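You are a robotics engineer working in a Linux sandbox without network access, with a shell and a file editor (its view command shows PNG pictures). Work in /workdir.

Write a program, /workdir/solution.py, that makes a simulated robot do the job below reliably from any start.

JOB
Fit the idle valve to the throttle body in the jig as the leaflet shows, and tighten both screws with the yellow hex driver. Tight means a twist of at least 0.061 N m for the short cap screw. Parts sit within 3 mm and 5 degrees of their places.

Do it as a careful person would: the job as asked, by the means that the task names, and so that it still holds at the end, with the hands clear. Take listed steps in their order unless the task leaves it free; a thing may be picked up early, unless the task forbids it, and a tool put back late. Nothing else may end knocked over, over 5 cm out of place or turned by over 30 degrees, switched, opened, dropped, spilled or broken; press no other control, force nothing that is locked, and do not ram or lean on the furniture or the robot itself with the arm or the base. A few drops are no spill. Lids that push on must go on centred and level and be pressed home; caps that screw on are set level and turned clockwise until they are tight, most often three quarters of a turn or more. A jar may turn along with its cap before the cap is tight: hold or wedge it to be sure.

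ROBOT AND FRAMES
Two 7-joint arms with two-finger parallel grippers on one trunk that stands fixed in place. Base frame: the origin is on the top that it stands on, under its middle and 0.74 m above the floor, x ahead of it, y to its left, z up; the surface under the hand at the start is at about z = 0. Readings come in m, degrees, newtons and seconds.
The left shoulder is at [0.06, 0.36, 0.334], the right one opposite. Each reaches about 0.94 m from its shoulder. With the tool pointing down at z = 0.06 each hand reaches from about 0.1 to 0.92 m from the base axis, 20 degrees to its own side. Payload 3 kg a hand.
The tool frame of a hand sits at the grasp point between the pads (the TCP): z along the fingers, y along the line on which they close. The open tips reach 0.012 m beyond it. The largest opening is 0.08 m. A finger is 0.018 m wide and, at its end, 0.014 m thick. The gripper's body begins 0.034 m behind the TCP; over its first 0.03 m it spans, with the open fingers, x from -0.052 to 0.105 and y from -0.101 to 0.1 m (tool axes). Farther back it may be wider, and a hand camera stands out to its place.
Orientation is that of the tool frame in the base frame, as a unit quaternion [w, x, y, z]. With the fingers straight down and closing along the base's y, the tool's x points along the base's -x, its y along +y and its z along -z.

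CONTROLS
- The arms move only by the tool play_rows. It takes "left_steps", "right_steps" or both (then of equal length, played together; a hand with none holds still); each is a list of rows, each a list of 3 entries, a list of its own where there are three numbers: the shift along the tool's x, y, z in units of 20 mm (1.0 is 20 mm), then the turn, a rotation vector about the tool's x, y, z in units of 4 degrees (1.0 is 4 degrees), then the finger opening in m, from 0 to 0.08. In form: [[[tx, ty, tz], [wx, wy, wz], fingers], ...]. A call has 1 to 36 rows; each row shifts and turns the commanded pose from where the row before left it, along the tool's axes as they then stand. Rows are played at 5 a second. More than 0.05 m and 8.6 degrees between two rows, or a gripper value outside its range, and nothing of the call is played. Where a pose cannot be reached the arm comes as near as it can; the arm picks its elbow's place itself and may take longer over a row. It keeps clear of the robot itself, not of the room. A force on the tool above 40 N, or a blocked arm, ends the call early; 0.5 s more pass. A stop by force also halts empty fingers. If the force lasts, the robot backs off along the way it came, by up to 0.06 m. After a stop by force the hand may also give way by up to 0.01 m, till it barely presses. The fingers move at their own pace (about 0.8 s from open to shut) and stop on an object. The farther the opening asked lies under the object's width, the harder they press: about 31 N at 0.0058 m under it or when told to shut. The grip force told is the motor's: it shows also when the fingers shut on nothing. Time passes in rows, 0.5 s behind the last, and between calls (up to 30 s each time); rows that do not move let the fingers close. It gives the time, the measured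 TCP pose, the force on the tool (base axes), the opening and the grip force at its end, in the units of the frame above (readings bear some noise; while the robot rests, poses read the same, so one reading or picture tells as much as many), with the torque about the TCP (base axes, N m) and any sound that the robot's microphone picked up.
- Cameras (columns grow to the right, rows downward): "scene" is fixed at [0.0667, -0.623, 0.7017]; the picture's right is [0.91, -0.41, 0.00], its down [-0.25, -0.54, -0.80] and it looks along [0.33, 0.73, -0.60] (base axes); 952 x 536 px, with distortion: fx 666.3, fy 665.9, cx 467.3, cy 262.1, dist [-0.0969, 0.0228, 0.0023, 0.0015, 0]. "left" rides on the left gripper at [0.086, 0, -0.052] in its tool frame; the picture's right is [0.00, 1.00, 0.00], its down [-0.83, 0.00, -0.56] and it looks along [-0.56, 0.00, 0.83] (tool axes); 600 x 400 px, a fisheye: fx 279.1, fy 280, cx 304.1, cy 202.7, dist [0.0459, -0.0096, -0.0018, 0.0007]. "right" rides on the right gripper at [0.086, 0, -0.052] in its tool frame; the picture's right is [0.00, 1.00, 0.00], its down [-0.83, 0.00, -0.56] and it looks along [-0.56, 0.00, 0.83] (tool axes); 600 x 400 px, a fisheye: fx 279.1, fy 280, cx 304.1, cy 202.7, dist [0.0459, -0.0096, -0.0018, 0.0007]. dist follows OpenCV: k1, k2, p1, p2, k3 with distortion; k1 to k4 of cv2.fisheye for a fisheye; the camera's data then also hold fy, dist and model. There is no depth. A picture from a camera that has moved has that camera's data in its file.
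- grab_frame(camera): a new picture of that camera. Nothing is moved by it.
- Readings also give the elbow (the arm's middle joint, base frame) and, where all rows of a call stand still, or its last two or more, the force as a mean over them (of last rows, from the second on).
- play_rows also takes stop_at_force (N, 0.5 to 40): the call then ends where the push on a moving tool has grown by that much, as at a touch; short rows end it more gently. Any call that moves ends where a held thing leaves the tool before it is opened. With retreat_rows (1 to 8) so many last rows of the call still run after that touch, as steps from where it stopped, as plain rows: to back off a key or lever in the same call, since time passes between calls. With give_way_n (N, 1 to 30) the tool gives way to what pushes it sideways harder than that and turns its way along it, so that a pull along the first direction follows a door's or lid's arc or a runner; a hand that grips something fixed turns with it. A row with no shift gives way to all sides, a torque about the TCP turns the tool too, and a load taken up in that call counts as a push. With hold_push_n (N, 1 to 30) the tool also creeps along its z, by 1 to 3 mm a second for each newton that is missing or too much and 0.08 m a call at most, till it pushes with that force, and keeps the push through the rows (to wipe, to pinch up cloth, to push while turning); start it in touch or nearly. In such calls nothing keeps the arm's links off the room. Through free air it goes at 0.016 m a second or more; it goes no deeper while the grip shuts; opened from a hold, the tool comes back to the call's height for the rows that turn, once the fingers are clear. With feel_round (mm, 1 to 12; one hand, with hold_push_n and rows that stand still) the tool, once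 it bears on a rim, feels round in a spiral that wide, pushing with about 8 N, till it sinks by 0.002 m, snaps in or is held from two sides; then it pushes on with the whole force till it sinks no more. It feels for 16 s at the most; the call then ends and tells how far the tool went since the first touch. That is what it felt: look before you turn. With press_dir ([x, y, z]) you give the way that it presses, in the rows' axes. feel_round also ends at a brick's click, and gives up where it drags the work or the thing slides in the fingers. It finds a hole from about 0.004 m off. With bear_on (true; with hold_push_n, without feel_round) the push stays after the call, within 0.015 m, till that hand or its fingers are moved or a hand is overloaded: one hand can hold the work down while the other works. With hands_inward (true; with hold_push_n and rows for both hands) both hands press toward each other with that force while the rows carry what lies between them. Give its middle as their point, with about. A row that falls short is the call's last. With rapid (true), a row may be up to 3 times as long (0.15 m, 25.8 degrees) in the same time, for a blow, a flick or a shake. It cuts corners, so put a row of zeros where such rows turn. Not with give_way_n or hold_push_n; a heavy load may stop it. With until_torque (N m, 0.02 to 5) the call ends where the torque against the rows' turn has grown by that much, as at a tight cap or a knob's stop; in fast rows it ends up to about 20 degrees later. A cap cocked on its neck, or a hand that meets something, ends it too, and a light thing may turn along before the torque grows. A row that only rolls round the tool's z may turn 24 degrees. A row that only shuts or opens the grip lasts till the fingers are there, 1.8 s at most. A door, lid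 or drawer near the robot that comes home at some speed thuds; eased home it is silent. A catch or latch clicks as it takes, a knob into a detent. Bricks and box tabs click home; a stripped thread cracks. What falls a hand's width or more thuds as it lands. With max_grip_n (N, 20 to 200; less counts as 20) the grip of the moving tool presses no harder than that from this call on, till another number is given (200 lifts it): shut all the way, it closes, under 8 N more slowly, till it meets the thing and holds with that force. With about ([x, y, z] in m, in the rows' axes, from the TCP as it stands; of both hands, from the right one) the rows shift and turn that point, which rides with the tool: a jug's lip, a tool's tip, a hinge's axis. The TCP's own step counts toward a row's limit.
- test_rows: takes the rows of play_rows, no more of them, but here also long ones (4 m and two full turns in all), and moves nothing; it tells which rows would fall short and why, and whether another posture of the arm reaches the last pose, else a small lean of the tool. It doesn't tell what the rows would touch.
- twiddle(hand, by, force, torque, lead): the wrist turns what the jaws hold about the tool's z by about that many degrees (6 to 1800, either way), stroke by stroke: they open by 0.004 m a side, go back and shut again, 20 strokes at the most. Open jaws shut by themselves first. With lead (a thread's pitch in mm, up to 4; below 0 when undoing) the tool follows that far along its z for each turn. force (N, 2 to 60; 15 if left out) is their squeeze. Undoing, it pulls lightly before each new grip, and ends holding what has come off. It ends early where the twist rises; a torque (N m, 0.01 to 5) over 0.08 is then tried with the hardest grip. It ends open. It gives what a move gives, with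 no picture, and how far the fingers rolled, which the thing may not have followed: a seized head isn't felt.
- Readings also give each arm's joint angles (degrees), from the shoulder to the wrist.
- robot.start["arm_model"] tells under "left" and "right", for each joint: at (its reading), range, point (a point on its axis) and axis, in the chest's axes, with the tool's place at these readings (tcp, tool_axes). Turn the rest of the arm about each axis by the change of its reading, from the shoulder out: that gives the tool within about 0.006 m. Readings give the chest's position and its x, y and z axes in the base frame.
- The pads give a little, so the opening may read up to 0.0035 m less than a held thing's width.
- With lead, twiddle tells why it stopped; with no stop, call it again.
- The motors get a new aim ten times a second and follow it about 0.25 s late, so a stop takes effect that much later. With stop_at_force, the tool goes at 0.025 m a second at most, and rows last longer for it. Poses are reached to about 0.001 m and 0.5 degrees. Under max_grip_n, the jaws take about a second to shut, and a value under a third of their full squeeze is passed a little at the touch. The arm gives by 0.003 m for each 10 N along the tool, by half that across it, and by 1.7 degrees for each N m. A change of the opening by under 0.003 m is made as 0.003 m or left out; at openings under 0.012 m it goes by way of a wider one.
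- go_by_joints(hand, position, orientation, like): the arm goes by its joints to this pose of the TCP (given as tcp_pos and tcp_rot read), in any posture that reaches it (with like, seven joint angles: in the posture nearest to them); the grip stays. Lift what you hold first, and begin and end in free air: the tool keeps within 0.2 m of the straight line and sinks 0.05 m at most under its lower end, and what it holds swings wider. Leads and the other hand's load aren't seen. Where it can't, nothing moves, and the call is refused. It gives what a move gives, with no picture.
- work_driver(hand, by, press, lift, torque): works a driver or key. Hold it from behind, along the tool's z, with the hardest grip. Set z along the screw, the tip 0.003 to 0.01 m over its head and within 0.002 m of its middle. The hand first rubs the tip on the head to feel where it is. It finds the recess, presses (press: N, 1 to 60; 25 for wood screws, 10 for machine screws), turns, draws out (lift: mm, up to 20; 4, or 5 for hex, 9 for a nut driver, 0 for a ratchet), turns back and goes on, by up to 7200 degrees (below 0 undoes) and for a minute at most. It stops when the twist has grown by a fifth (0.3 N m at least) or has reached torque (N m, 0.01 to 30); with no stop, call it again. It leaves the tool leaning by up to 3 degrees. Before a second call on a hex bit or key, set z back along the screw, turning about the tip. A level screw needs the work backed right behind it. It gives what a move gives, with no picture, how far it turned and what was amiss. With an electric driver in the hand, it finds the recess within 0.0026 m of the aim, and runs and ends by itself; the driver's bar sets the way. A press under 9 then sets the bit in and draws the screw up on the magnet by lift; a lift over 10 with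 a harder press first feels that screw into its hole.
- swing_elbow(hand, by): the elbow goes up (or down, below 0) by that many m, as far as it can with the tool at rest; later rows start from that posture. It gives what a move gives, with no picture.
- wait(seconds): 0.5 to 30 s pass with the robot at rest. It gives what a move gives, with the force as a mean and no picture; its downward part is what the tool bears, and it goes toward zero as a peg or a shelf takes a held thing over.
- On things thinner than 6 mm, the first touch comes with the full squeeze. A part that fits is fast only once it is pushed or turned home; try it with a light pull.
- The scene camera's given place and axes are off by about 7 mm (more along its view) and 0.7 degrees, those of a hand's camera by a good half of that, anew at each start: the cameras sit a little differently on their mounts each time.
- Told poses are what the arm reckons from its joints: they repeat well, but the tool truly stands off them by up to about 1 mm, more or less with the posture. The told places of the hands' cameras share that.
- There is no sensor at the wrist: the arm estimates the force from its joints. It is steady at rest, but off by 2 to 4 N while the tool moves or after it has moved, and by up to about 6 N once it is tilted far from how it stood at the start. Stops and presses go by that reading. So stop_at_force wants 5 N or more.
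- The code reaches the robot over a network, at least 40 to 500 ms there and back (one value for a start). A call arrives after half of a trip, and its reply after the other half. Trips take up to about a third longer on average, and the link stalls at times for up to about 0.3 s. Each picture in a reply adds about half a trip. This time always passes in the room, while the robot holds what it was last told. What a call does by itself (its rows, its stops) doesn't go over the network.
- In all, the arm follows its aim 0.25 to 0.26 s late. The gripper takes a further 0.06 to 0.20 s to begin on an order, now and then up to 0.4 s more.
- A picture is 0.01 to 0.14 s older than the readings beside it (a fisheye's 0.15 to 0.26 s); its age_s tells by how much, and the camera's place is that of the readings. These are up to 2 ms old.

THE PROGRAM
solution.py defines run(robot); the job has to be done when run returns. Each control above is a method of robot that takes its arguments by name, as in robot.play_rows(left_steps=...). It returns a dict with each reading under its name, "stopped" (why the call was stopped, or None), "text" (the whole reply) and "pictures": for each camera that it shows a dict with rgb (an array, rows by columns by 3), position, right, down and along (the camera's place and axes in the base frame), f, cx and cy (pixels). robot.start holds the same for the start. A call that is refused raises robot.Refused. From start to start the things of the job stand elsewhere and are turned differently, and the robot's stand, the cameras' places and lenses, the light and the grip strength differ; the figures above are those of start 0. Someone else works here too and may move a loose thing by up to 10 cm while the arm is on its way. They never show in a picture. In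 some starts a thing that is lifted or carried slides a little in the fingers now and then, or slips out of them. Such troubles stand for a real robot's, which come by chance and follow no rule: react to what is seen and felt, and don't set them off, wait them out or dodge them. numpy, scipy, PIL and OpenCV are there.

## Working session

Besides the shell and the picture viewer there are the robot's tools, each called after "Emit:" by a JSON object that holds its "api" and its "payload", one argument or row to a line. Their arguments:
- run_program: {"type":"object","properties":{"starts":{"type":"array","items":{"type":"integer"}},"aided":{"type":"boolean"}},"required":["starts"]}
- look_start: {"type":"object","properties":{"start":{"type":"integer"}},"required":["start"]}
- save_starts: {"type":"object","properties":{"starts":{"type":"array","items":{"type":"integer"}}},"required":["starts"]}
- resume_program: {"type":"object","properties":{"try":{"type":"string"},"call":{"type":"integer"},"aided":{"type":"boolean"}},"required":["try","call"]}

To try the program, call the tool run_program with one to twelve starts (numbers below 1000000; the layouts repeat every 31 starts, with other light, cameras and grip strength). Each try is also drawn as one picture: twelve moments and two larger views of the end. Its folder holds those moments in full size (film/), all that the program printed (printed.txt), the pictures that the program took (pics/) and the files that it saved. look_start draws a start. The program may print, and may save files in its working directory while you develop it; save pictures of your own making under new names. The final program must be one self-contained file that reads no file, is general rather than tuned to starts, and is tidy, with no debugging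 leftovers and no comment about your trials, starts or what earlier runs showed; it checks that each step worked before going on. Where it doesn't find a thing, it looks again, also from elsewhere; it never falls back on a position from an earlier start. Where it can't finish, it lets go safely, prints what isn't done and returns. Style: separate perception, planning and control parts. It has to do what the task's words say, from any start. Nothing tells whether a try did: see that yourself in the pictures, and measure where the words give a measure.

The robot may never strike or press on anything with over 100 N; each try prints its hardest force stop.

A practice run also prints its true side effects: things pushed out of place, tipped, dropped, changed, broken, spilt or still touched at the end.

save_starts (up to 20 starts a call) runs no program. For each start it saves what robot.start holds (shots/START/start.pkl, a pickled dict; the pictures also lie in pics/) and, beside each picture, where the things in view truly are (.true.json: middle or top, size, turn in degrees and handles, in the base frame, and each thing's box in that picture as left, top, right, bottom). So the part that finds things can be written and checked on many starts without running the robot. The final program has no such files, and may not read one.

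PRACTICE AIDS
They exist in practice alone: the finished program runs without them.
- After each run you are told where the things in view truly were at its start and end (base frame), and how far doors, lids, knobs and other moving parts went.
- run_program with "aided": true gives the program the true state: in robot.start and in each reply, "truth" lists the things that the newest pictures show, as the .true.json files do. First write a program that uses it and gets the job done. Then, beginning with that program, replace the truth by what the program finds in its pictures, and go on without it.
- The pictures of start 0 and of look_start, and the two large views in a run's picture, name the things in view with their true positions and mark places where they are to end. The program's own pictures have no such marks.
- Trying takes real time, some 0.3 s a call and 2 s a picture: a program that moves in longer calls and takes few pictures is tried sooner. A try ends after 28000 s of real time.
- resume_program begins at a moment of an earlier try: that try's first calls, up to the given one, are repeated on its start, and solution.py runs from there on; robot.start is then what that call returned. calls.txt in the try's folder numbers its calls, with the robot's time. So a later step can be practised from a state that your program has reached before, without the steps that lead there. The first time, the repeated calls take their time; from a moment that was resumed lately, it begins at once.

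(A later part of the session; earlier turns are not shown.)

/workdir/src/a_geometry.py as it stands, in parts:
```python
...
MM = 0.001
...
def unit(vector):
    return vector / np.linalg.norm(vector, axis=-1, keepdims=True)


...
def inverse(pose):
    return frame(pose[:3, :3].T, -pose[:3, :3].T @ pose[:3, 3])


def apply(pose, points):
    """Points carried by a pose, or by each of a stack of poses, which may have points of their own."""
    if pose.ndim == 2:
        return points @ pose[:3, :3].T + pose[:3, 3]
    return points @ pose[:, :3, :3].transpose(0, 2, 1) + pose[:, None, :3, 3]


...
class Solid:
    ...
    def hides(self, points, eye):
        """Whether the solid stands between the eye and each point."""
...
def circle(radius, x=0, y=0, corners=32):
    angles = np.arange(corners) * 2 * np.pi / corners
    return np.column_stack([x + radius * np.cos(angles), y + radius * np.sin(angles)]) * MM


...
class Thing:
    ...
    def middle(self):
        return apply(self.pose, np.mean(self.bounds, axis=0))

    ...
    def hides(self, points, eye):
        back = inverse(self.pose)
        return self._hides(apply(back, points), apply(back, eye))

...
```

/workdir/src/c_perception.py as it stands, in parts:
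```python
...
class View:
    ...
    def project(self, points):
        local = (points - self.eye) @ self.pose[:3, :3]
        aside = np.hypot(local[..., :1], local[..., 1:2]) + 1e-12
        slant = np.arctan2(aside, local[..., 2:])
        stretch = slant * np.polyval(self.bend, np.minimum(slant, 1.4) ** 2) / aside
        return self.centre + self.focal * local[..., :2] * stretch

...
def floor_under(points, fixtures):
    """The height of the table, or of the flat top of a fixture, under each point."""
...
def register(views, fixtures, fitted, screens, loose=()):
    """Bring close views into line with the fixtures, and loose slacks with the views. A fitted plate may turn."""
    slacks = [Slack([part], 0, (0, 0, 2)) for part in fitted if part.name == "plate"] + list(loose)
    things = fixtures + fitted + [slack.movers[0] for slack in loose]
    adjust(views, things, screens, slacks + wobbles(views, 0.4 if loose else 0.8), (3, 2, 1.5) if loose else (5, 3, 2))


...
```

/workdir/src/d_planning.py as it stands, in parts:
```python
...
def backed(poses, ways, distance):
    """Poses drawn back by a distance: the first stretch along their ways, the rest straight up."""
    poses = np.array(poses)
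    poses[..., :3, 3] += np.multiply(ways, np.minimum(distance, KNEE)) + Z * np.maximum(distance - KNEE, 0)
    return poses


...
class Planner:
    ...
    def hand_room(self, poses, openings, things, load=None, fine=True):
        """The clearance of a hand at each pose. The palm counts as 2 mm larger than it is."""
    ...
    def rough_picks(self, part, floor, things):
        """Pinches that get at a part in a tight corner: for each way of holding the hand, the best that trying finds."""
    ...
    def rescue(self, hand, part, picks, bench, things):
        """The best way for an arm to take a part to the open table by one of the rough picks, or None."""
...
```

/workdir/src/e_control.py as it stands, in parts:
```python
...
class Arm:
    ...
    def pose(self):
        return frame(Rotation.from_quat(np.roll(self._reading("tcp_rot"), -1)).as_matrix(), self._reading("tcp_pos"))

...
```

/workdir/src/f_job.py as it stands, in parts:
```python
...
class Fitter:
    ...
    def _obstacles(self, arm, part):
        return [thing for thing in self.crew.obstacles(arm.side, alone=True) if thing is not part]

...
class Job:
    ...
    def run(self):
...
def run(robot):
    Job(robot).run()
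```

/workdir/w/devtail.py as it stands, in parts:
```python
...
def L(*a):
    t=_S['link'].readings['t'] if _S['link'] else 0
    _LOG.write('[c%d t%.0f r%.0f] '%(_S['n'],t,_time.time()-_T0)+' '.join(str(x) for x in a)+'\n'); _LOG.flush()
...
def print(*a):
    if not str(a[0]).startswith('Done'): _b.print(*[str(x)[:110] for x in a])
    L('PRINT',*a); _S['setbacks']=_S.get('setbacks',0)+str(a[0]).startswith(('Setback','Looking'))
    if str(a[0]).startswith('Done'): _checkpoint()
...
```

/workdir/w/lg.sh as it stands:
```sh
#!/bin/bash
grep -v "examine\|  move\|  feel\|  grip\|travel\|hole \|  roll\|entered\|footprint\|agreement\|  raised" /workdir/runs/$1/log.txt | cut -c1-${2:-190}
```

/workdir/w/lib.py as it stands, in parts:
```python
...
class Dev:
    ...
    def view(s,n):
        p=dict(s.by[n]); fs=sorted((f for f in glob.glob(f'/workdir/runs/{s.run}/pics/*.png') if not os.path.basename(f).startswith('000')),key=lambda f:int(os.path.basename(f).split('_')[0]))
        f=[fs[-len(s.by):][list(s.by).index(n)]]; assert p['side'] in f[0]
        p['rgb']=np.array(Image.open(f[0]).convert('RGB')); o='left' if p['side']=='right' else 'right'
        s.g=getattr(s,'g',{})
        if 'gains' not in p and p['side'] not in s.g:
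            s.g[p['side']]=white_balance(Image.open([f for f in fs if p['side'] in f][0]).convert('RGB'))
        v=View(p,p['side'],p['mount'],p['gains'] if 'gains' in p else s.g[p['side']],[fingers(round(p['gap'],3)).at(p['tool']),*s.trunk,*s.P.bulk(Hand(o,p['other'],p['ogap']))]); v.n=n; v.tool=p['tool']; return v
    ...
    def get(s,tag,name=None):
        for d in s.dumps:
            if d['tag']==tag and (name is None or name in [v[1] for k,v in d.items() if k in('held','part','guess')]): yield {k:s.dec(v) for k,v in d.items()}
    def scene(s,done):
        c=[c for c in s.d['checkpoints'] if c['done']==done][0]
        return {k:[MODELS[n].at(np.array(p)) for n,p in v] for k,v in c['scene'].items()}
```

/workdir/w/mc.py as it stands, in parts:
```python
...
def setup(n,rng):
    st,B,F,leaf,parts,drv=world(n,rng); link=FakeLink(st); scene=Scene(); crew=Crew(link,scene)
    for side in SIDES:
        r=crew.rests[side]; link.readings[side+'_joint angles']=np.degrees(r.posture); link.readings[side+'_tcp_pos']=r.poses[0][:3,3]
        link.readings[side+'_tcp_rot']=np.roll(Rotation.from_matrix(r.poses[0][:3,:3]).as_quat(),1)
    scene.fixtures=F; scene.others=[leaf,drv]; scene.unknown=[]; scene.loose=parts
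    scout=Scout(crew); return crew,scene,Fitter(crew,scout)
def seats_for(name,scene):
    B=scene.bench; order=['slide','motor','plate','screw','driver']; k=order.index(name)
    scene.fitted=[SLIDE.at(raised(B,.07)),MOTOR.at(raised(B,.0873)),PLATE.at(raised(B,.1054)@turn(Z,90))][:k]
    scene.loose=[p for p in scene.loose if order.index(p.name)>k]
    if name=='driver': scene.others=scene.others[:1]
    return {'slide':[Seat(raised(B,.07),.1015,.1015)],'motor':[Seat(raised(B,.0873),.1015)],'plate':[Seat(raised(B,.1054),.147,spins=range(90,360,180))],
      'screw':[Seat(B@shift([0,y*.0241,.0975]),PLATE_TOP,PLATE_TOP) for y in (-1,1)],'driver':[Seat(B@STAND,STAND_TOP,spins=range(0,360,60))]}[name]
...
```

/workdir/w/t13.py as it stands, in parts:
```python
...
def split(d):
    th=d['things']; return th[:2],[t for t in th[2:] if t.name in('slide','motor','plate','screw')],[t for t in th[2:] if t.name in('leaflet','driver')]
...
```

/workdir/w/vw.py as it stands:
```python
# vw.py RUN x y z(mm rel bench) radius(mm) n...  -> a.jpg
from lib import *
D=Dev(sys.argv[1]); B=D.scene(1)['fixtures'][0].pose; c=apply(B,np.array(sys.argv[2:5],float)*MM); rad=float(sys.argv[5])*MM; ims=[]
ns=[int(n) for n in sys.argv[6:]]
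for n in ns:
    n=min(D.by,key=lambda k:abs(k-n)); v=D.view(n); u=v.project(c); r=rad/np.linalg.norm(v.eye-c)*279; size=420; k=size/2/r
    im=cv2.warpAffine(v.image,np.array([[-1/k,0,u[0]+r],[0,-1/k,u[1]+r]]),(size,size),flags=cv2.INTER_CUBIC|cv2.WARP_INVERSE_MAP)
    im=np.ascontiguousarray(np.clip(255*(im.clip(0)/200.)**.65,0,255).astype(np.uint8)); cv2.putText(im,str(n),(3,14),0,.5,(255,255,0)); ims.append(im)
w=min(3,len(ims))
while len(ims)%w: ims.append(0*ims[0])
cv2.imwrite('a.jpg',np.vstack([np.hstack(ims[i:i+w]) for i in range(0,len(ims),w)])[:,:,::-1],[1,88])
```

```bash
cd /workdir && w/lg.sh 045_start46 175 | awk '/fitting the plate/{f=1} f' | sed "s/array//; s/'//g" | head -50
```

```text
[c180 t356 r568] PRINT Done: fitting the plate.
[c185 t366 r588] inspect screw [  21.61 -191.28    2.32] ax[38.  42.4  6.5] x138 20s
[c185 t366 r607] plan screw (right, cost 6.7, open 20, grip, ([11.17,  0.  , 20.73]), lean 56, tilt 27, pickcost 0.9) 19s
[c189 t380 r616] last look [ 0.26  0.23 -0.  ] like 0.37
[c196 t392 r625] seat [  0.  -24.1  97.5] ax[-0.  -0.  57.3] x120 cost 3.2 1s
[c207 t410 r649] held screw like 0.36 views 2 at [ -0.75 -25.12 121.92] ax[-0.2  0.2 57.3] x120 change [-0.06  0.47  0.32  0.1  -0.   -0.01] 1.2s
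[c222 t435 r670] seated screw like 0.57 at [ -0.05 -24.08  98.05] ax[ 0.   0.1 57.3] x120 0.5s
[c226 t442 r697] inspect screw None 27s
[c226 t442 r697] PRINT Looking for the screw again.
[c257 t499 r750] stock [(screw, [244.0, -38.0, 3.0])] 13s
[c262 t516 r764] inspect screw [-112.34   77.4     1.89] ax[-22.7  52.4   4.4] x-157 14s
[c262 t516 r766] plan screw (left, cost 6.3, open 20, grip, ([-20.2 ,   0.  ,  11.91]), lean -84, tilt 2, pickcost 1.3) 2s
[c271 t536 r777] last look [ 0.66 -2.03 -0.  ] like 0.46
[c277 t545 r784] STOP play_rows stopped in row 5 (left hand): the held thing left the tool; the commanded pose is now the measured one
[c277 t545 r784] PRINT Setback with the screw: it slipped out of the fingers
[c280 t550 r787] PRINT Looking for the screw again.
[c306 t585 r828] stock [(screw, [341.0, -151.0, 15.0])] 11s
[c315 t609 r851] inspect screw None 24s
[c321 t623 r863] inspect screw None 12s
[c326 t632 r874] inspect screw None 11s
[c326 t632 r874] PRINT Looking for the screw again.
[c356 t677 r921] stock [(screw, [57.0, -12.0, 3.0])] 12s
[c364 t697 r937] inspect screw None 16s
[c369 t707 r964] inspect screw None 27s
[c375 t726 r977] inspect screw None 13s
[c375 t726 r977] PRINT Looking for the screw again.
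[c449 t835 r1078] stock [(screw, [56.0, 3.0, 4.0])] 15s
[c455 t860 r1094] inspect screw None 17s
[c463 t875 r1107] inspect screw None 12s
[c468 t883 r1115] inspect screw None 8s
[c468 t883 r1115] PRINT Looking for the screw again.
[c537 t982 r1209] stock [(screw, [22.0, -51.0, 3.0])] 14s
[c543 t1005 r1224] inspect screw None 16s
[c553 t1022 r1238] inspect screw None 13s
[c562 t1041 r1252] inspect screw None 15s
[c562 t1041 r1252] PRINT Looking for the screw again.
[c634 t1144 r1348] stock [] 11s
[c642 t1168 r1366] inspect screw None 18s
[c647 t1175 r1374] inspect screw None 8s
[c654 t1189 r1390] inspect screw None 15s
[c654 t1189 r1390] PRINT Giving up: the screw was not found. Not done: putting in the screws, tightening the screws, putting the driver back.
[c656 t1194 r1392] END NoneType: None
```

```bash
cd /workdir/w && grep "^\[c27[2-9] " ../runs/045_start46/log.txt | cut -c1-160 | grep -v travel; grep "^\[c306 \|^\[c356 " ../runs/045_start46/log.txt | grep examine | cut -c1-90; python3 - <<'E'
from lib import *
D=Dev('045_start46'); print([(n,v['side'][0],(np.array(v['position'])*100).round().astype(int).tolist()) for n,v in D.by.items() if 277<n<310])
E
python3 vw.py 045_start46 -110 80 0 260 283 285 287 295
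```

```text
[c273 t539 r779]   feel left 0.1  tcp [-120.06   95.16   25.31] ax[  0.5  -1.3 -57.3] x113 err[-0.07  0.36  0.07] F[ 0.8 -0.1  1.1] gap 20.1
[c274 t541 r780]   feel left 0.3  tcp [-119.56   94.96   13.51] ax[  0.5  -1.3 -57.3] x113 err[0.46 0.1  0.27] F[ 1.  -0.7  1.9] gap 20.1
[c275 t542 r781]   grip 0.0 -> 7.1 27.3
[c276 t544 r782]   move held [-111.88   76.28   16.89] ax[-22.8  52.4   4.6] x-66 err[-0.08  0.27  0.06] F[ 0.3 -0.7  0.3] gap 7.1
[c277 t545 r784] STOP play_rows stopped in row 5 (left hand): the held thing left the tool; the commanded pose is now the measured one
[c277 t545 r784]   raised it slipped out of the fingers
[c277 t545 r784] PRINT Setback with the screw: it slipped out of the fingers
[c306 t585 r824]    examine screw  0.11 [-135.  119.    4.] tilt 83 10
[c306 t585 r824]    examine screw  0.07 [196. 218.   4.] tilt 82 10
[c306 t585 r825]    examine screw  0.07 [-307.  137.    3.] tilt 85 10
[c306 t585 r826]    examine screw  0.06 [  2. 259.   4.] tilt 84 10
[c306 t585 r826]    examine screw  0.07 [-306.  129.    3.] tilt 88 10
[c306 t585 r827]    examine screw  0.08 [-310.   99.    4.] tilt 84 10
[c306 t585 r828]    examine screw  0.15 [-19. -25.  15.] tilt 85 10
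[c356 t677 r917]    examine screw  0.09 [-303.  113.    3.] tilt 86 10
[c356 t677 r918]    examine screw  0.00 [26. 19. 16.] tilt 84 10
[c356 t677 r919]    examine screw  0.10 [-26.  22.  16.] tilt 84 10
[c356 t677 r920]    examine screw  0.06 [-324.  165.    4.] tilt 82 10
[c356 t677 r920]    examine screw  0.03 [  4. 262.   4.] tilt 85 10
[c356 t677 r921]    examine screw  0.06 [196. 212.   4.] tilt 84 10
[c356 t677 r921]    examine screw  0.04 [172. -71.   4.] tilt 84 10
[(283, 'l', [26, 21, 41]), (285, 'l', [26, 8, 41]), (287, 'l', [26, -4, 41]), (293, 'r', [26, -46, 41]), (295, 'r', [26, -34, 41]), (297, 'r', [26, -22, 41]), (299, 'r', [50, -13, 21]), (301, 'r', [37, 2, 21]), (303, 'r', [26, -13, 22]), (306, 'r', [37, -27, 21])]
```

View /workdir/w/a.jpg

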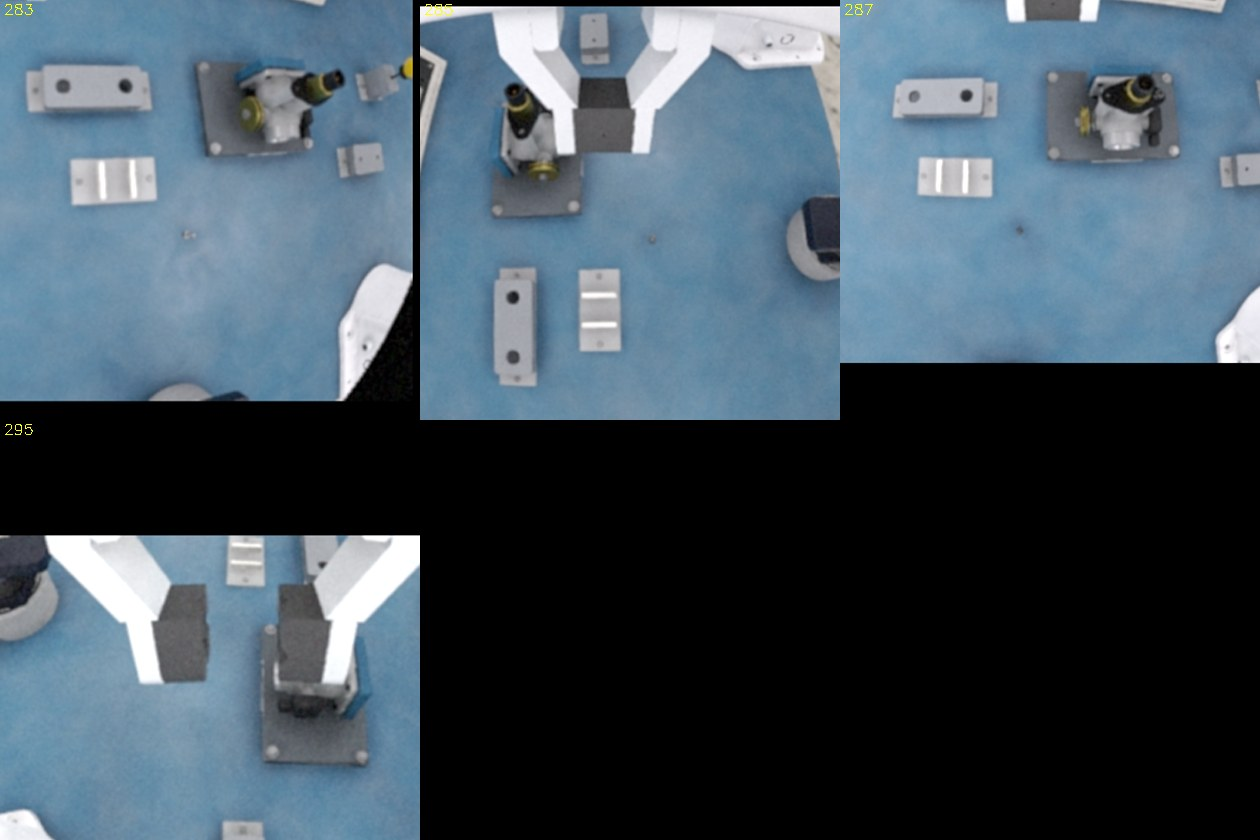

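```bash
cd /workdir/w && python3 - <<'E'
from lib import *
D=Dev('045_start46'); B=D.scene(1)['fixtures'][0].pose; c=apply(B,np.array([-.135,.119,0.005]))
print([(n,round(np.linalg.norm(np.array(v['position'])-c),2)) for n,v in D.by.items() if n>277 and np.linalg.norm(np.array(v['position'])-c)<.24])
E
python3 vw.py 045_start46 -135 119 5 25 318 321 324 326
```

```text
[(310, np.float64(0.21)), (319, np.float64(0.14)), (321, np.float64(0.14)), (324, np.float64(0.16)), (326, np.float64(0.2)), (361, np.float64(0.17)), (364, np.float64(0.2)), (367, np.float64(0.14)), (369, np.float64(0.16)), (372, np.float64(0.16)), (375, np.float64(0.23)), (420, np.float64(0.2)), (452, np.float64(0.15)), (455, np.float64(0.23)), (508, np.float64(0.2)), (541, np.float64(0.22)), (543, np.float64(0.18)), (605, np.float64(0.2))]
```

View /workdir/w/a.jpg

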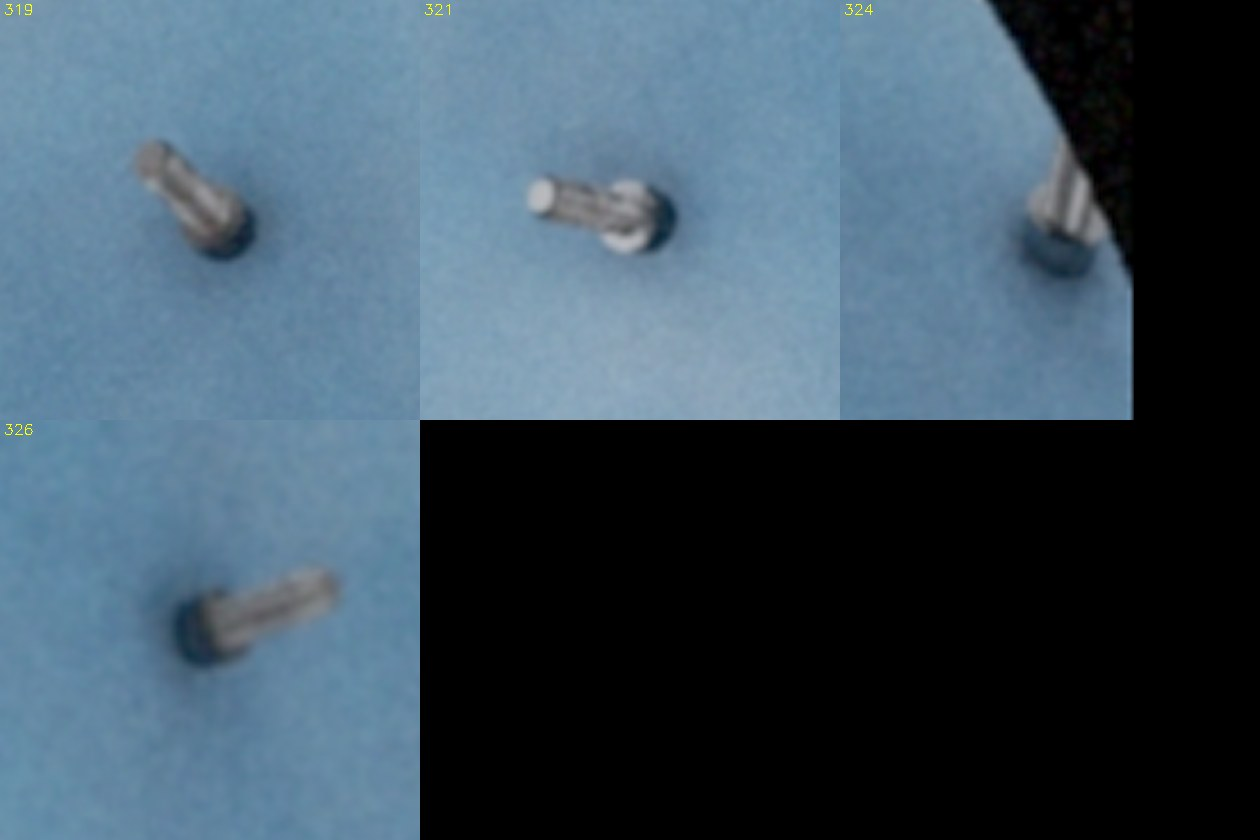

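```bash
cd /workdir/w && python3 - <<'E'
from lib import *
D=Dev('045_start61'); B=D.scene(1)['fixtures'][0].pose; c=np.array([.553,-.401,0.005]); L=D.scene(1)['others'][0]; print((apply(inverse(L.pose),c)*1000).round())
print([(n,round(float(np.linalg.norm(np.array(v['position'])-c)),2)) for n,v in D.by.items() if n>705 and np.linalg.norm(np.array(v['position'])-c)<.33])
E

```

```text
[  90. -209.    5.]
[(733, 0.32), (740, 0.28), (743, 0.33), (748, 0.2), (790, 0.32), (797, 0.28), (800, 0.32), (805, 0.26), (814, 0.23), (848, 0.32), (855, 0.28), (885, 0.28), (888, 0.26), (905, 0.2), (923, 0.32), (932, 0.14), (935, 0.14), (957, 0.32), (964, 0.28), (994, 0.28), (997, 0.26), (1016, 0.33), (1021, 0.23), (1031, 0.14), (1034, 0.14), (1056, 0.32), (1063, 0.28), (1093, 0.28), (1096, 0.26), (1114, 0.23), (1117, 0.25)]
```

```bash
cd /workdir/w && python3 vw.py 045_start61 193 -226 5 80 733 740 748 905 932 935; w/lg.sh 2>/dev/null; grep "^\[c93[0-9] \|^\[c903[0-9] \|^\[c103[0-9] " ../runs/045_start61/log.txt | grep "examine\|inspect" | cut -c1-100
```

```text
[c935 t2152 r2375]    examine plate  0.00 [ 185. -229.    2.] tilt 0 2
[c935 t2152 r2376]    examine plate  0.00 [ 193. -226.    3.] tilt 1 2
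[c935 t2152 r2376] inspect plate None 16s
[c1034 t2340 r2536]    examine plate  0.00 [ 177. -225.    2.] tilt 0 2
[c1034 t2340 r2536]    examine plate  0.00 [ 193. -226.    3.] tilt 0 2
[c1034 t2340 r2536] inspect plate None 13s
```

View /workdir/w/a.jpg

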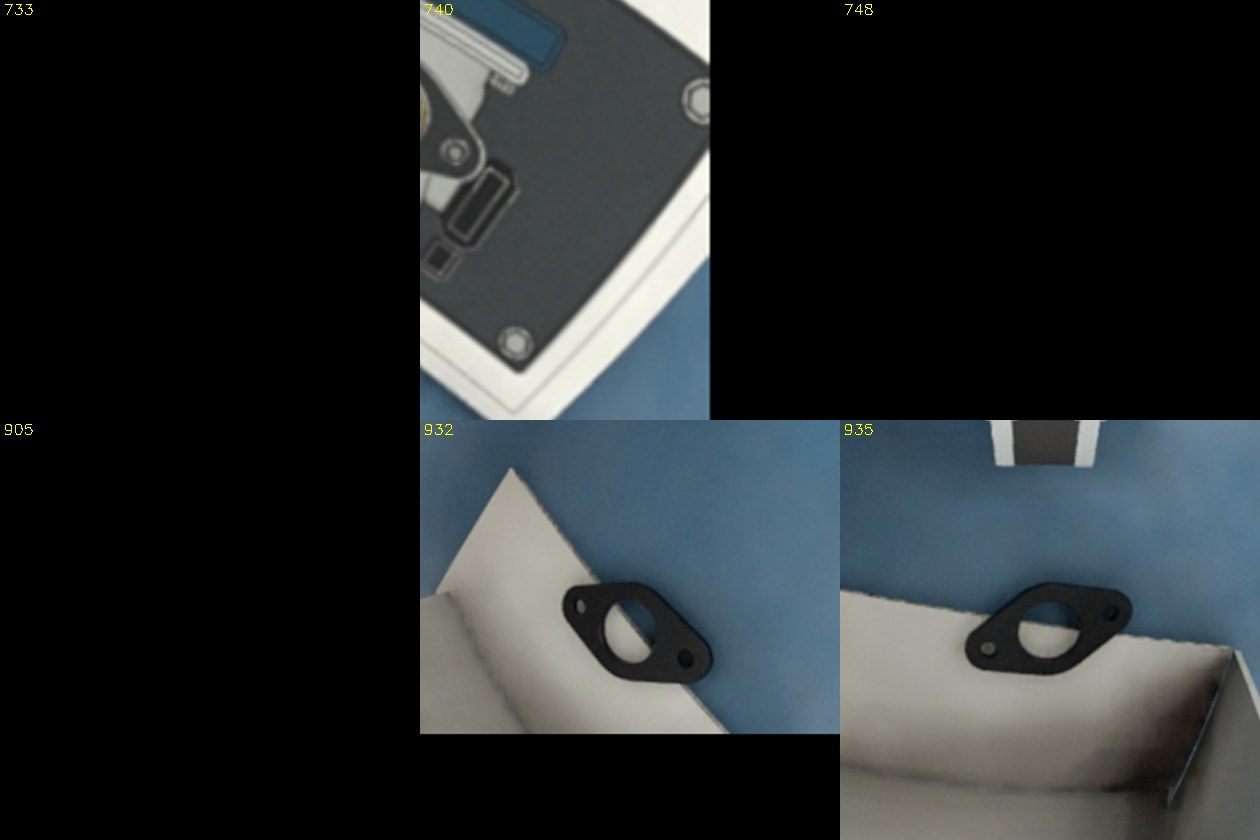

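```bash
cd /workdir && w/lg.sh 045_start51 185 | awk '/fitting the plate/{f=1} /putting in the screws/{exit} f' | sed "s/array//; s/'//g" | head -40; echo; awk '/finding the jig/{f=1} /fitting the slide/{exit} f' runs/045_start56/log.txt | grep "inspect\|plan\|STOPPED\|last look\|PRINT\|grip 0" | sed "s/array//; s/'//g" | cut -c1-185
```

```text
[c183 t417 r587] PRINT Done: fitting the plate.
[c188 t427 r630] inspect screw [ 90.64 -27.95   1.84] ax[-53.5 -20.2   3.3] x-69 43s
[c188 t427 r631] plan screw None 1s
[c188 t427 r656] PRINT Setback with the screw: no hand gets at it
[c199 t476 r688] inspect screw [-44.67 -98.88   1.59] ax[-51.6 -24.5   4. ] x-65 15s
[c199 t476 r692] plan screw (left, cost 7.4, open 20, grip, ([16.2 ,  0.  , 11.91]), lean 84, tilt 2, pickcost 1.6) 4s
[c210 t504 r708] last look [-0.45 -2.41  0.  ] like 0.46
[c217 t517 r718] seat [-0.  24.1 97.5] ax[ 0.  -0.  57.3] x-120 cost 4.4 0s
[c231 t543 r747] held screw like 0.33 views 2 at [ -0.74  25.79 121.32] ax[-2.3 -3.9 57.1] x-120 change [-0.91 -1.17 -0.02  0.1   4.41 -0.02] 1.5s
[c232 t548 r750] PRINT Setback with the screw: it has shifted too far in the fingers
[c236 t555 r758] seat [201.59 240.44   4.96] ax[ -4.7 -57.1  -0.4] x87 cost 0.8 0s
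[c252 t590 r784] seated screw like 0.07 at [ 1.13 22.5  96.96] ax[-0.2  0.2 57.3] x-120 0.5s
[c261 t609 r797] inspect screw [200.39 242.     2.3 ] ax[-12.3 -55.6   6.2] x-12 13s
[c261 t609 r806] plan screw (right, cost 5.1, open 20, grip, ([-20.2 ,   0.  ,  10.41]), lean -84, tilt 0, pickcost 1.2) 9s
[c271 t634 r819] last look [-0.64  1.41 -0.  ] like 0.54
[c278 t648 r829] seat [-0.  24.1 97.5] ax[ 0.  -0.  57.3] x90 cost 3.5 0s
[c290 t671 r858] held screw like 0.47 views 2 at [ -0.19  23.65 121.99] ax[-0.   0.1 57.3] x90 change [-0.48  0.53  0.76  0.03  0.16  0.01] 1.6s
[c307 t704 r881] seated screw like 0.60 at [-0.03 24.12 98.01] ax[-0.5  0.  57.3] x90 1.1s
[c307 t704 r881] PRINT Looking for the screw again.
[c336 t756 r930] stock [(screw, [441.0, -107.0, 2.0])] 12s
[c341 t776 r946] inspect screw [ 91.13 -28.55   2.12] ax[-54.  -19.    1.9] x-71 16s
[c341 t776 r947] plan screw None 0s
[c341 t776 r975] PRINT Setback with the screw: no hand gets at it
[c345 t804 r987] PRINT Looking for the screw again.
[c372 t851 r1033] stock [(screw, [441.0, -107.0, 3.0])] 12s
[c377 t870 r1050] inspect screw [ 90.76 -28.12   1.94] ax[-53.6 -20.2   2.8] x-69 17s
[c377 t870 r1051] plan screw None 0s
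[c377 t870 r1067] PRINT Moving the screw to the open table first.
[c377 t870 r1067] plan screw (left, cost 7.2, open 65, grip, ([-4.16,  3.95, 11.25]), lean -87, tilt 0, pickcost 7.2) 16s
[c387 t910 r1086] last look [ 1.26 -0.23 -0.  ] like 0.30
[c412 t956 r1114] seat [210.48 233.72   4.04] ax[-53.6 -20.2   2.8] x-69 cost 0.7 0s
[c423 t981 r1134] inspect screw [211.44 232.58   2.25] ax[-56.9   4.3   5.4] x-94 8s
[c423 t981 r1137] plan screw (right, cost 7.5, open 20, grip, ([ 5.75,  0.  , 23.6 ]), lean 42, tilt 43, pickcost 2.3) 4s
[c434 t1005 r1151] last look [-1.03  2.37 -0.  ] like 0.55
[c441 t1019 r1161] seat [ -0.  -24.1  97.5] ax[ 0.  -0.  57.3] x120 cost 2.7 0s
[c452 t1039 r1185] held screw like 0.43 views 2 at [  0.42 -23.96 122.33] ax[ 0.7 -0.6 57.3] x120 change [-0.15  0.19  1.03  0.13 -1.02 -0.01] 1.4s
[c465 t1066 r1205] seated screw like 0.60 at [ -0.1  -24.11  97.87] ax[-0.1 -0.  57.3] x120 1.2s

[c46 t74 r253] PRINT Done: finding the jig.
[c51 t112 r297] inspect slide [ -6.53 -61.05  12.84] ax[ 0.5 -0.5 57.3] x-1 44s
[c51 t112 r300] plan slide (left, cost 5.1, open 28, grip, ([-13.59,   0.  ,  22.01]), lean -28, tilt 29, pickcost 3.5) 3s
[c61 t142 r318] last look [-1.33  0.39 -0.  ] like 0.53
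[c63 t145 r320]   feel left 16.7 STOPPED tcp [ -6.83 -59.89  67.38] ax[  0.1  27.3 -50.4] x89 err[ 0.4  -0.52 -0.  ] F[-0.3  1.  -0.4] gap 27.7
[c66 t149 r322] PRINT Setback with the slide: the fingers met something on their way down
[c77 t169 r347] inspect slide [ -6.64 -61.12  12.59] ax[ 0.6 -0.5 57.3] x-1 21s
[c77 t169 r351] plan slide (right, cost 6.5, open 28, grip, ([13.59,  0.  , 22.01]), lean 28, tilt 28, pickcost 4.7) 4s
[c81 t188 r363] last look [-0.85  0.6   0.  ] like 0.42
[c83 t191 r364]   feel left 17.2 STOPPED tcp [ -7.23 -59.89  67.58] ax[ -0.2  27.  -50.5] x-91 err[-0.3  -0.64  0.  ] F[ 0.9 -3.3  0.7] gap 27.7
[c86 t195 r367] PRINT Setback with the slide: the fingers met something on their way down
[c96 t214 r408] inspect slide [ -5.92 -60.94  12.47] ax[ 0.  -0.6 57.3] x1 36s
[c96 t214 r421] plan slide (right, cost 5.8, open 28, grip, ([-13.59,   0.  ,  22.01]), lean -28, tilt 29, pickcost 4.2) 13s
[c100 t234 r430] last look [ 0.24 -1.01 -0.  ] like 0.57
[c104 t240 r433]   grip 0.0 -> 14.4 30.0
```

```bash
cd /workdir/w && cat > t54.py <<'E'
from mc import *
from lib import Dev
import builtins; pr=builtins.print; builtins.print=lambda *a:None
def load(run,n,name,done):
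    D=Dev(run); d=[x for x in D.get('inspect',name) if x['n']==n][0]
    rng=np.random.default_rng(0); crew,scene,fit=setup(int(run.split('start')[1])%31,rng)
    sc=D.scene(done); scene.fixtures=sc['fixtures']; scene.others=sc['others']; seats=seats_for(name,scene); scene.loose=[d['found']]
    return D,d,crew,scene,fit,seats
if __name__=='__main__':
  D,d,crew,scene,fit,seats=load(sys.argv[1],int(sys.argv[2]),sys.argv[3],int(sys.argv[4])); P=crew.planner; B=scene.bench; part=d['found']
  pr('leaflet',((scene.others[0].pose[:3,3]-B[:3,3])*1000).round())
  for k in range(4):
    t0=time.time(); things=fit._obstacles(crew.arms['left'],part)
    picks=P.rough_picks(part,floor_under(part.middle[None],scene.fixtures)[0],things); c=picks[3]; o=np.argsort(c)[:5]
    plans=[P.rescue(a.hand,part,picks,B,fit._obstacles(a,part)) for a in crew.arms.values()]
    pr(c[o].round(1),(c<16).sum(),[p and round(p.cost,1) for p in plans],'%.0fs'%(time.time()-t0))
    for j in o[:2]:
        e=picks[0][j]; pr('   z',e[:3,2].round(2),'y',e[:3,1].round(2),'open %.0f'%(picks[2][j]*1000),'way',picks[1][j].round(2),[round(float(P.hand_room(backed(e,picks[1][j],h)[None],picks[2][j],things+[part])[0]*1000),1) for h in (0,.002,.006,.014,.026,.042,.07,.11)])
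E
python3 t54.py 045_start51 188 screw 4
```

```text
leaflet [ 158. -124.    0.]
[ 5.5  6.7 10.  10.9 14.8] 6 [None, None] 9s
   z [-0.62 -0.04 -0.78] y [-0.07  1.    0.  ] open 16 way [-0.16 -0.01  0.99] [0.5, 1.3, 3.3, 7.2, 10.2, 7.9, 9.5, 30.0]
   z [-0.17 -0.02 -0.98] y [-0.1  1.  -0. ] open 40 way [0.73 0.07 0.68] [0.1, 1.5, 1.8, 2.6, 2.7, 7.6, 22.4, 27.5]
[ 6.3  8.7 11.3 11.9 14.2] 9 [np.float64(18.4), np.float64(18.4)] 8s
   z [-0.63 -0.04 -0.77] y [-0.01  1.   -0.04] open 73 way [ 0.09 -0.    1.  ] [0.6, 2.1, 3.9, 7.2, 12.1, 18.8, 19.0, 30.0]
   z [-0.58 -0.02 -0.82] y [-0.14  0.99  0.07] open 24 way [0.14 0.03 0.99] [0.6, 1.4, 4.7, 9.0, 14.5, 16.4, 16.4, 30.0]
[ 8.   9.  10.  11.1 12.8] 7 [None, None] 8s
   z [-0.61  0.08 -0.79] y [ 0.15  0.99 -0.02] open 28 way [ 0.13 -0.02  0.99] [-0.0, 1.0, 3.7, 8.5, 14.4, 18.0, 18.0, 30.0]
   z [-0.57 -0.08 -0.82] y [-0.16  0.99  0.02] open 35 way [-0.04 -0.01  1.  ] [-0.6, 0.7, 2.8, 7.9, 11.4, 10.8, 10.8, 30.0]
[ 8.3  8.4  9.6  9.7 11.4] 6 [None, None] 10s
   z [-0.62  0.1  -0.78] y [ 0.17  0.99 -0.01] open 30 way [ 0.15 -0.03  0.99] [-0.1, 1.3, 3.3, 6.7, 11.0, 17.0, 19.3, 30.0]
   z [-0.64 -0.03 -0.76] y [-0.13  0.99  0.06] open 35 way [0.2  0.04 0.98] [0.5, 1.2, 2.4, 4.9, 8.6, 13.9, 18.6, 30.0]
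```

```bash
cd /workdir/w && cat > ov.py <<'E'
# ov.py RUN x y z rad n... : crops with the wire frame of jig/leaflet solids
from lib import *
D=Dev(sys.argv[1]); sc=D.scene(1); B=sc['fixtures'][0].pose; c=apply(B,np.array(sys.argv[2:5],float)*MM); rad=float(sys.argv[5])*MM; ims=[]
for n in map(int,sys.argv[6:]):
    n=min(D.by,key=lambda k:abs(k-n)); v=D.view(n); register([v],sc['fixtures'],[],sc['others']); u=v.project(c); r=rad/np.linalg.norm(v.eye-c)*279; size=480; k=size/2/r
    im=cv2.warpAffine(v.image,np.array([[-1/k,0,u[0]+r],[0,-1/k,u[1]+r]]),(size,size),flags=cv2.INTER_CUBIC|cv2.WARP_INVERSE_MAP)
    im=np.ascontiguousarray(np.clip(255*(im.clip(0)/200.)**.55,0,255).astype(np.uint8)); cv2.putText(im,str(n),(3,14),0,.5,(255,255,0))
    for t in sc['fixtures'][:1]+sc['others'][:1]:
      for s in t.solids:
        if s.colour in ('metal','base') : continue
        m=len(s.polygon); pts=np.array([np.r_[p,h] for h in (s.low,s.high) for p in s.polygon]); pts=apply(t.pose@s.pose,pts)
        edges=[(i,(i+1)%m) for i in range(m)]+[(m+i,m+(i+1)%m) for i in range(m)]+[(i,m+i) for i in range(m) if m<=4]
        for a,b in edges:
            line=np.linspace(pts[a],pts[b],2+int(np.linalg.norm(pts[a]-pts[b])/.002)); ok=~t.hides(line+unit(v.eye-line)*.001,v.eye)
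            for q in ((u+r-v.project(line))*k)[ok]:
                if np.abs(q).max()<5000: cv2.circle(im,(int(round(q[0])),int(round(q[1]))),1,(255,0,0),-1)
    ims.append(im)
w=min(3,len(ims))
while len(ims)%w: ims.append(0*ims[0])
cv2.imwrite('a.jpg',np.vstack([np.hstack(ims[i:i+w]) for i in range(0,len(ims),w)])[:,:,::-1],[1,88])
E
sed -n '/^class Solid/,/^def box/p' ../src/a_geometry.py | head -120; python3 - <<'E'
from lib import *
D=Dev('045_start56'); B=D.scene(1)['fixtures'][0].pose
print([(n,((np.array(v['position'])-B[:3,3])*100).round().astype(int).tolist()) for n,v in D.by.items() if 20<n<101])
E
```

```text
class Solid:
    """A convex prism: an anticlockwise polygon drawn out along z, and then placed."""

    def __init__(self, polygon, low, high, colour=None, pose=np.eye(4)):
        self.polygon, self.low, self.high = np.asarray(polygon, float), low, high
        self.colour, self.pose = colour, pose
        self.sides = np.roll(self.polygon, -1, 0) - self.polygon
        self.outward = unit(np.column_stack([self.sides[:, 1], -self.sides[:, 0], 0 * self.sides[:, 0]]))
        self.corners = apply(pose, np.vstack([self._level(self.polygon, low), self._level(self.polygon, high)]))
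        self.normals = np.vstack([self.outward, -Z, Z]) @ pose[:3, :3].T
        self.offsets = (self.corners @ self.normals.T).max(0)
        self.bounds = self.corners.min(0), self.corners.max(0)

    @staticmethod
    def _level(points, height):
        return np.column_stack([points, np.full(len(points), height)])

    def _rim(self, spacing):
        """Evenly spread points round the polygon, and the side that each lies on."""
        lengths = np.linalg.norm(self.sides, axis=1)
        ends = np.cumsum(lengths)
        count = max(8, int(ends[-1] / spacing))
        runs = (np.arange(count) + 0.5) * ends[-1] / count
        side = np.searchsorted(ends, runs)
        return self.polygon[side] + self.sides[side] * (1 - (ends[side] - runs) / lengths[side])[:, None], side

    def _heights(self, spacing):
        count = int(round((self.high - self.low) / spacing))
        return self.low + (np.arange(count) + 0.5) * (self.high - self.low) / max(count, 1)

    def edges(self, spacing):
        """Points on the edges, each with its tangent and the normals of the two faces that meet there."""
        rim, side = self._rim(spacing)
        along, same = self._level(unit(self.sides), 0)[side], np.ones((len(rim), 1))
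        rows = [(self._level(rim, self.high), along, self.outward[side], same * Z)]
        if self.high - self.low > 0.1 * MM:
            rows.append((self._level(rim, self.low), along, self.outward[side], same * -Z))
        rows += [(self._level(self.polygon, height), np.tile(Z, (len(self.polygon), 1)), self.outward,
                  np.roll(self.outward, 1, 0)) for height in self._heights(spacing)]
        points, *directions = map(np.vstack, zip(*rows))
        return np.stack([apply(self.pose, points)] + [d @ self.pose[:3, :3].T for d in directions], 1)

    def skin(self, spacing):
        """Points on the faces, each with its normal."""
        rim, side = self._rim(spacing)
        middle = self.polygon.mean(0)
        rings = max(1, int(round(np.linalg.norm(rim - middle, axis=1).min() / spacing)))
        cap = np.vstack([(middle + (rim - middle) * ring / (rings + 0.5))[::int(round(rings / ring))]
                         for ring in range(1, rings + 1)])
        rows = [(self._level(cap, height), np.tile(way, (len(cap), 1)))
                for height, way in ((self.low, -Z), (self.high, Z))]
        rows += [(self._level(rim, height), self.outward[side]) for height in self._heights(spacing)]
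        points, normals = map(np.vstack, zip(*rows))
        return np.stack([apply(self.pose, points), normals @ self.pose[:3, :3].T], 1)

    def shell(self, spacing):
        """Points all over the solid, corners and edges included."""
        smooth = len(self.polygon) > 8
        edges = self.edges(spacing)
        edges = edges[(edges[:, 2] * edges[:, 3]).sum(1) < 0.8]
        return np.vstack([self.skin(spacing)[:, 0], edges[:, 0], self.corners[:0 if smooth else None]])

    def distance(self, points):
        """How far points lie outside (below 0: inside); never more than the true distance."""
        return (points @ self.normals.T - self.offsets).max(-1)

    def hides(self, points, eye):
        """Whether the solid stands between the eye and each point."""
        height = points @ self.normals.T - self.offsets + 0.01 * MM
        slope = (eye - points) @ self.normals.T
        crossing = -height / np.where(np.abs(slope) < 1e-12, 1e-12, slope)
        enters = np.where(slope < 0, crossing, 0).max(1).clip(0)
        leaves = np.where(slope >= 0, crossing, 1).min(1).clip(None, 1)
        return (leaves - enters) * np.linalg.norm(eye - points, axis=1) > 0.01 * MM


def circle(radius, x=0, y=0, corners=32):
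    angles = np.arange(corners) * 2 * np.pi / corners
    return np.column_stack([x + radius * np.cos(angles), y + radius * np.sin(angles)]) * MM


def box(xs, ys, zs, colour=None):
[(21, [-9, -11, 41]), (27, [-6, 0, 24]), (29, [1, 9, 22]), (31, [-8, -13, 26]), (33, [7, 0, 23]), (40, [-6, 0, 23]), (42, [2, -9, 21]), (44, [-8, 13, 26]), (46, [7, 0, 23]), (48, [1, -14, 14]), (51, [7, -3, 14]), (61, [-1, -1, 17]), (74, [1, -14, 14]), (77, [7, -3, 14]), (81, [-1, -16, 8]), (93, [1, -14, 14]), (96, [5, -4, 15]), (100, [-1, -1, 17])]
```

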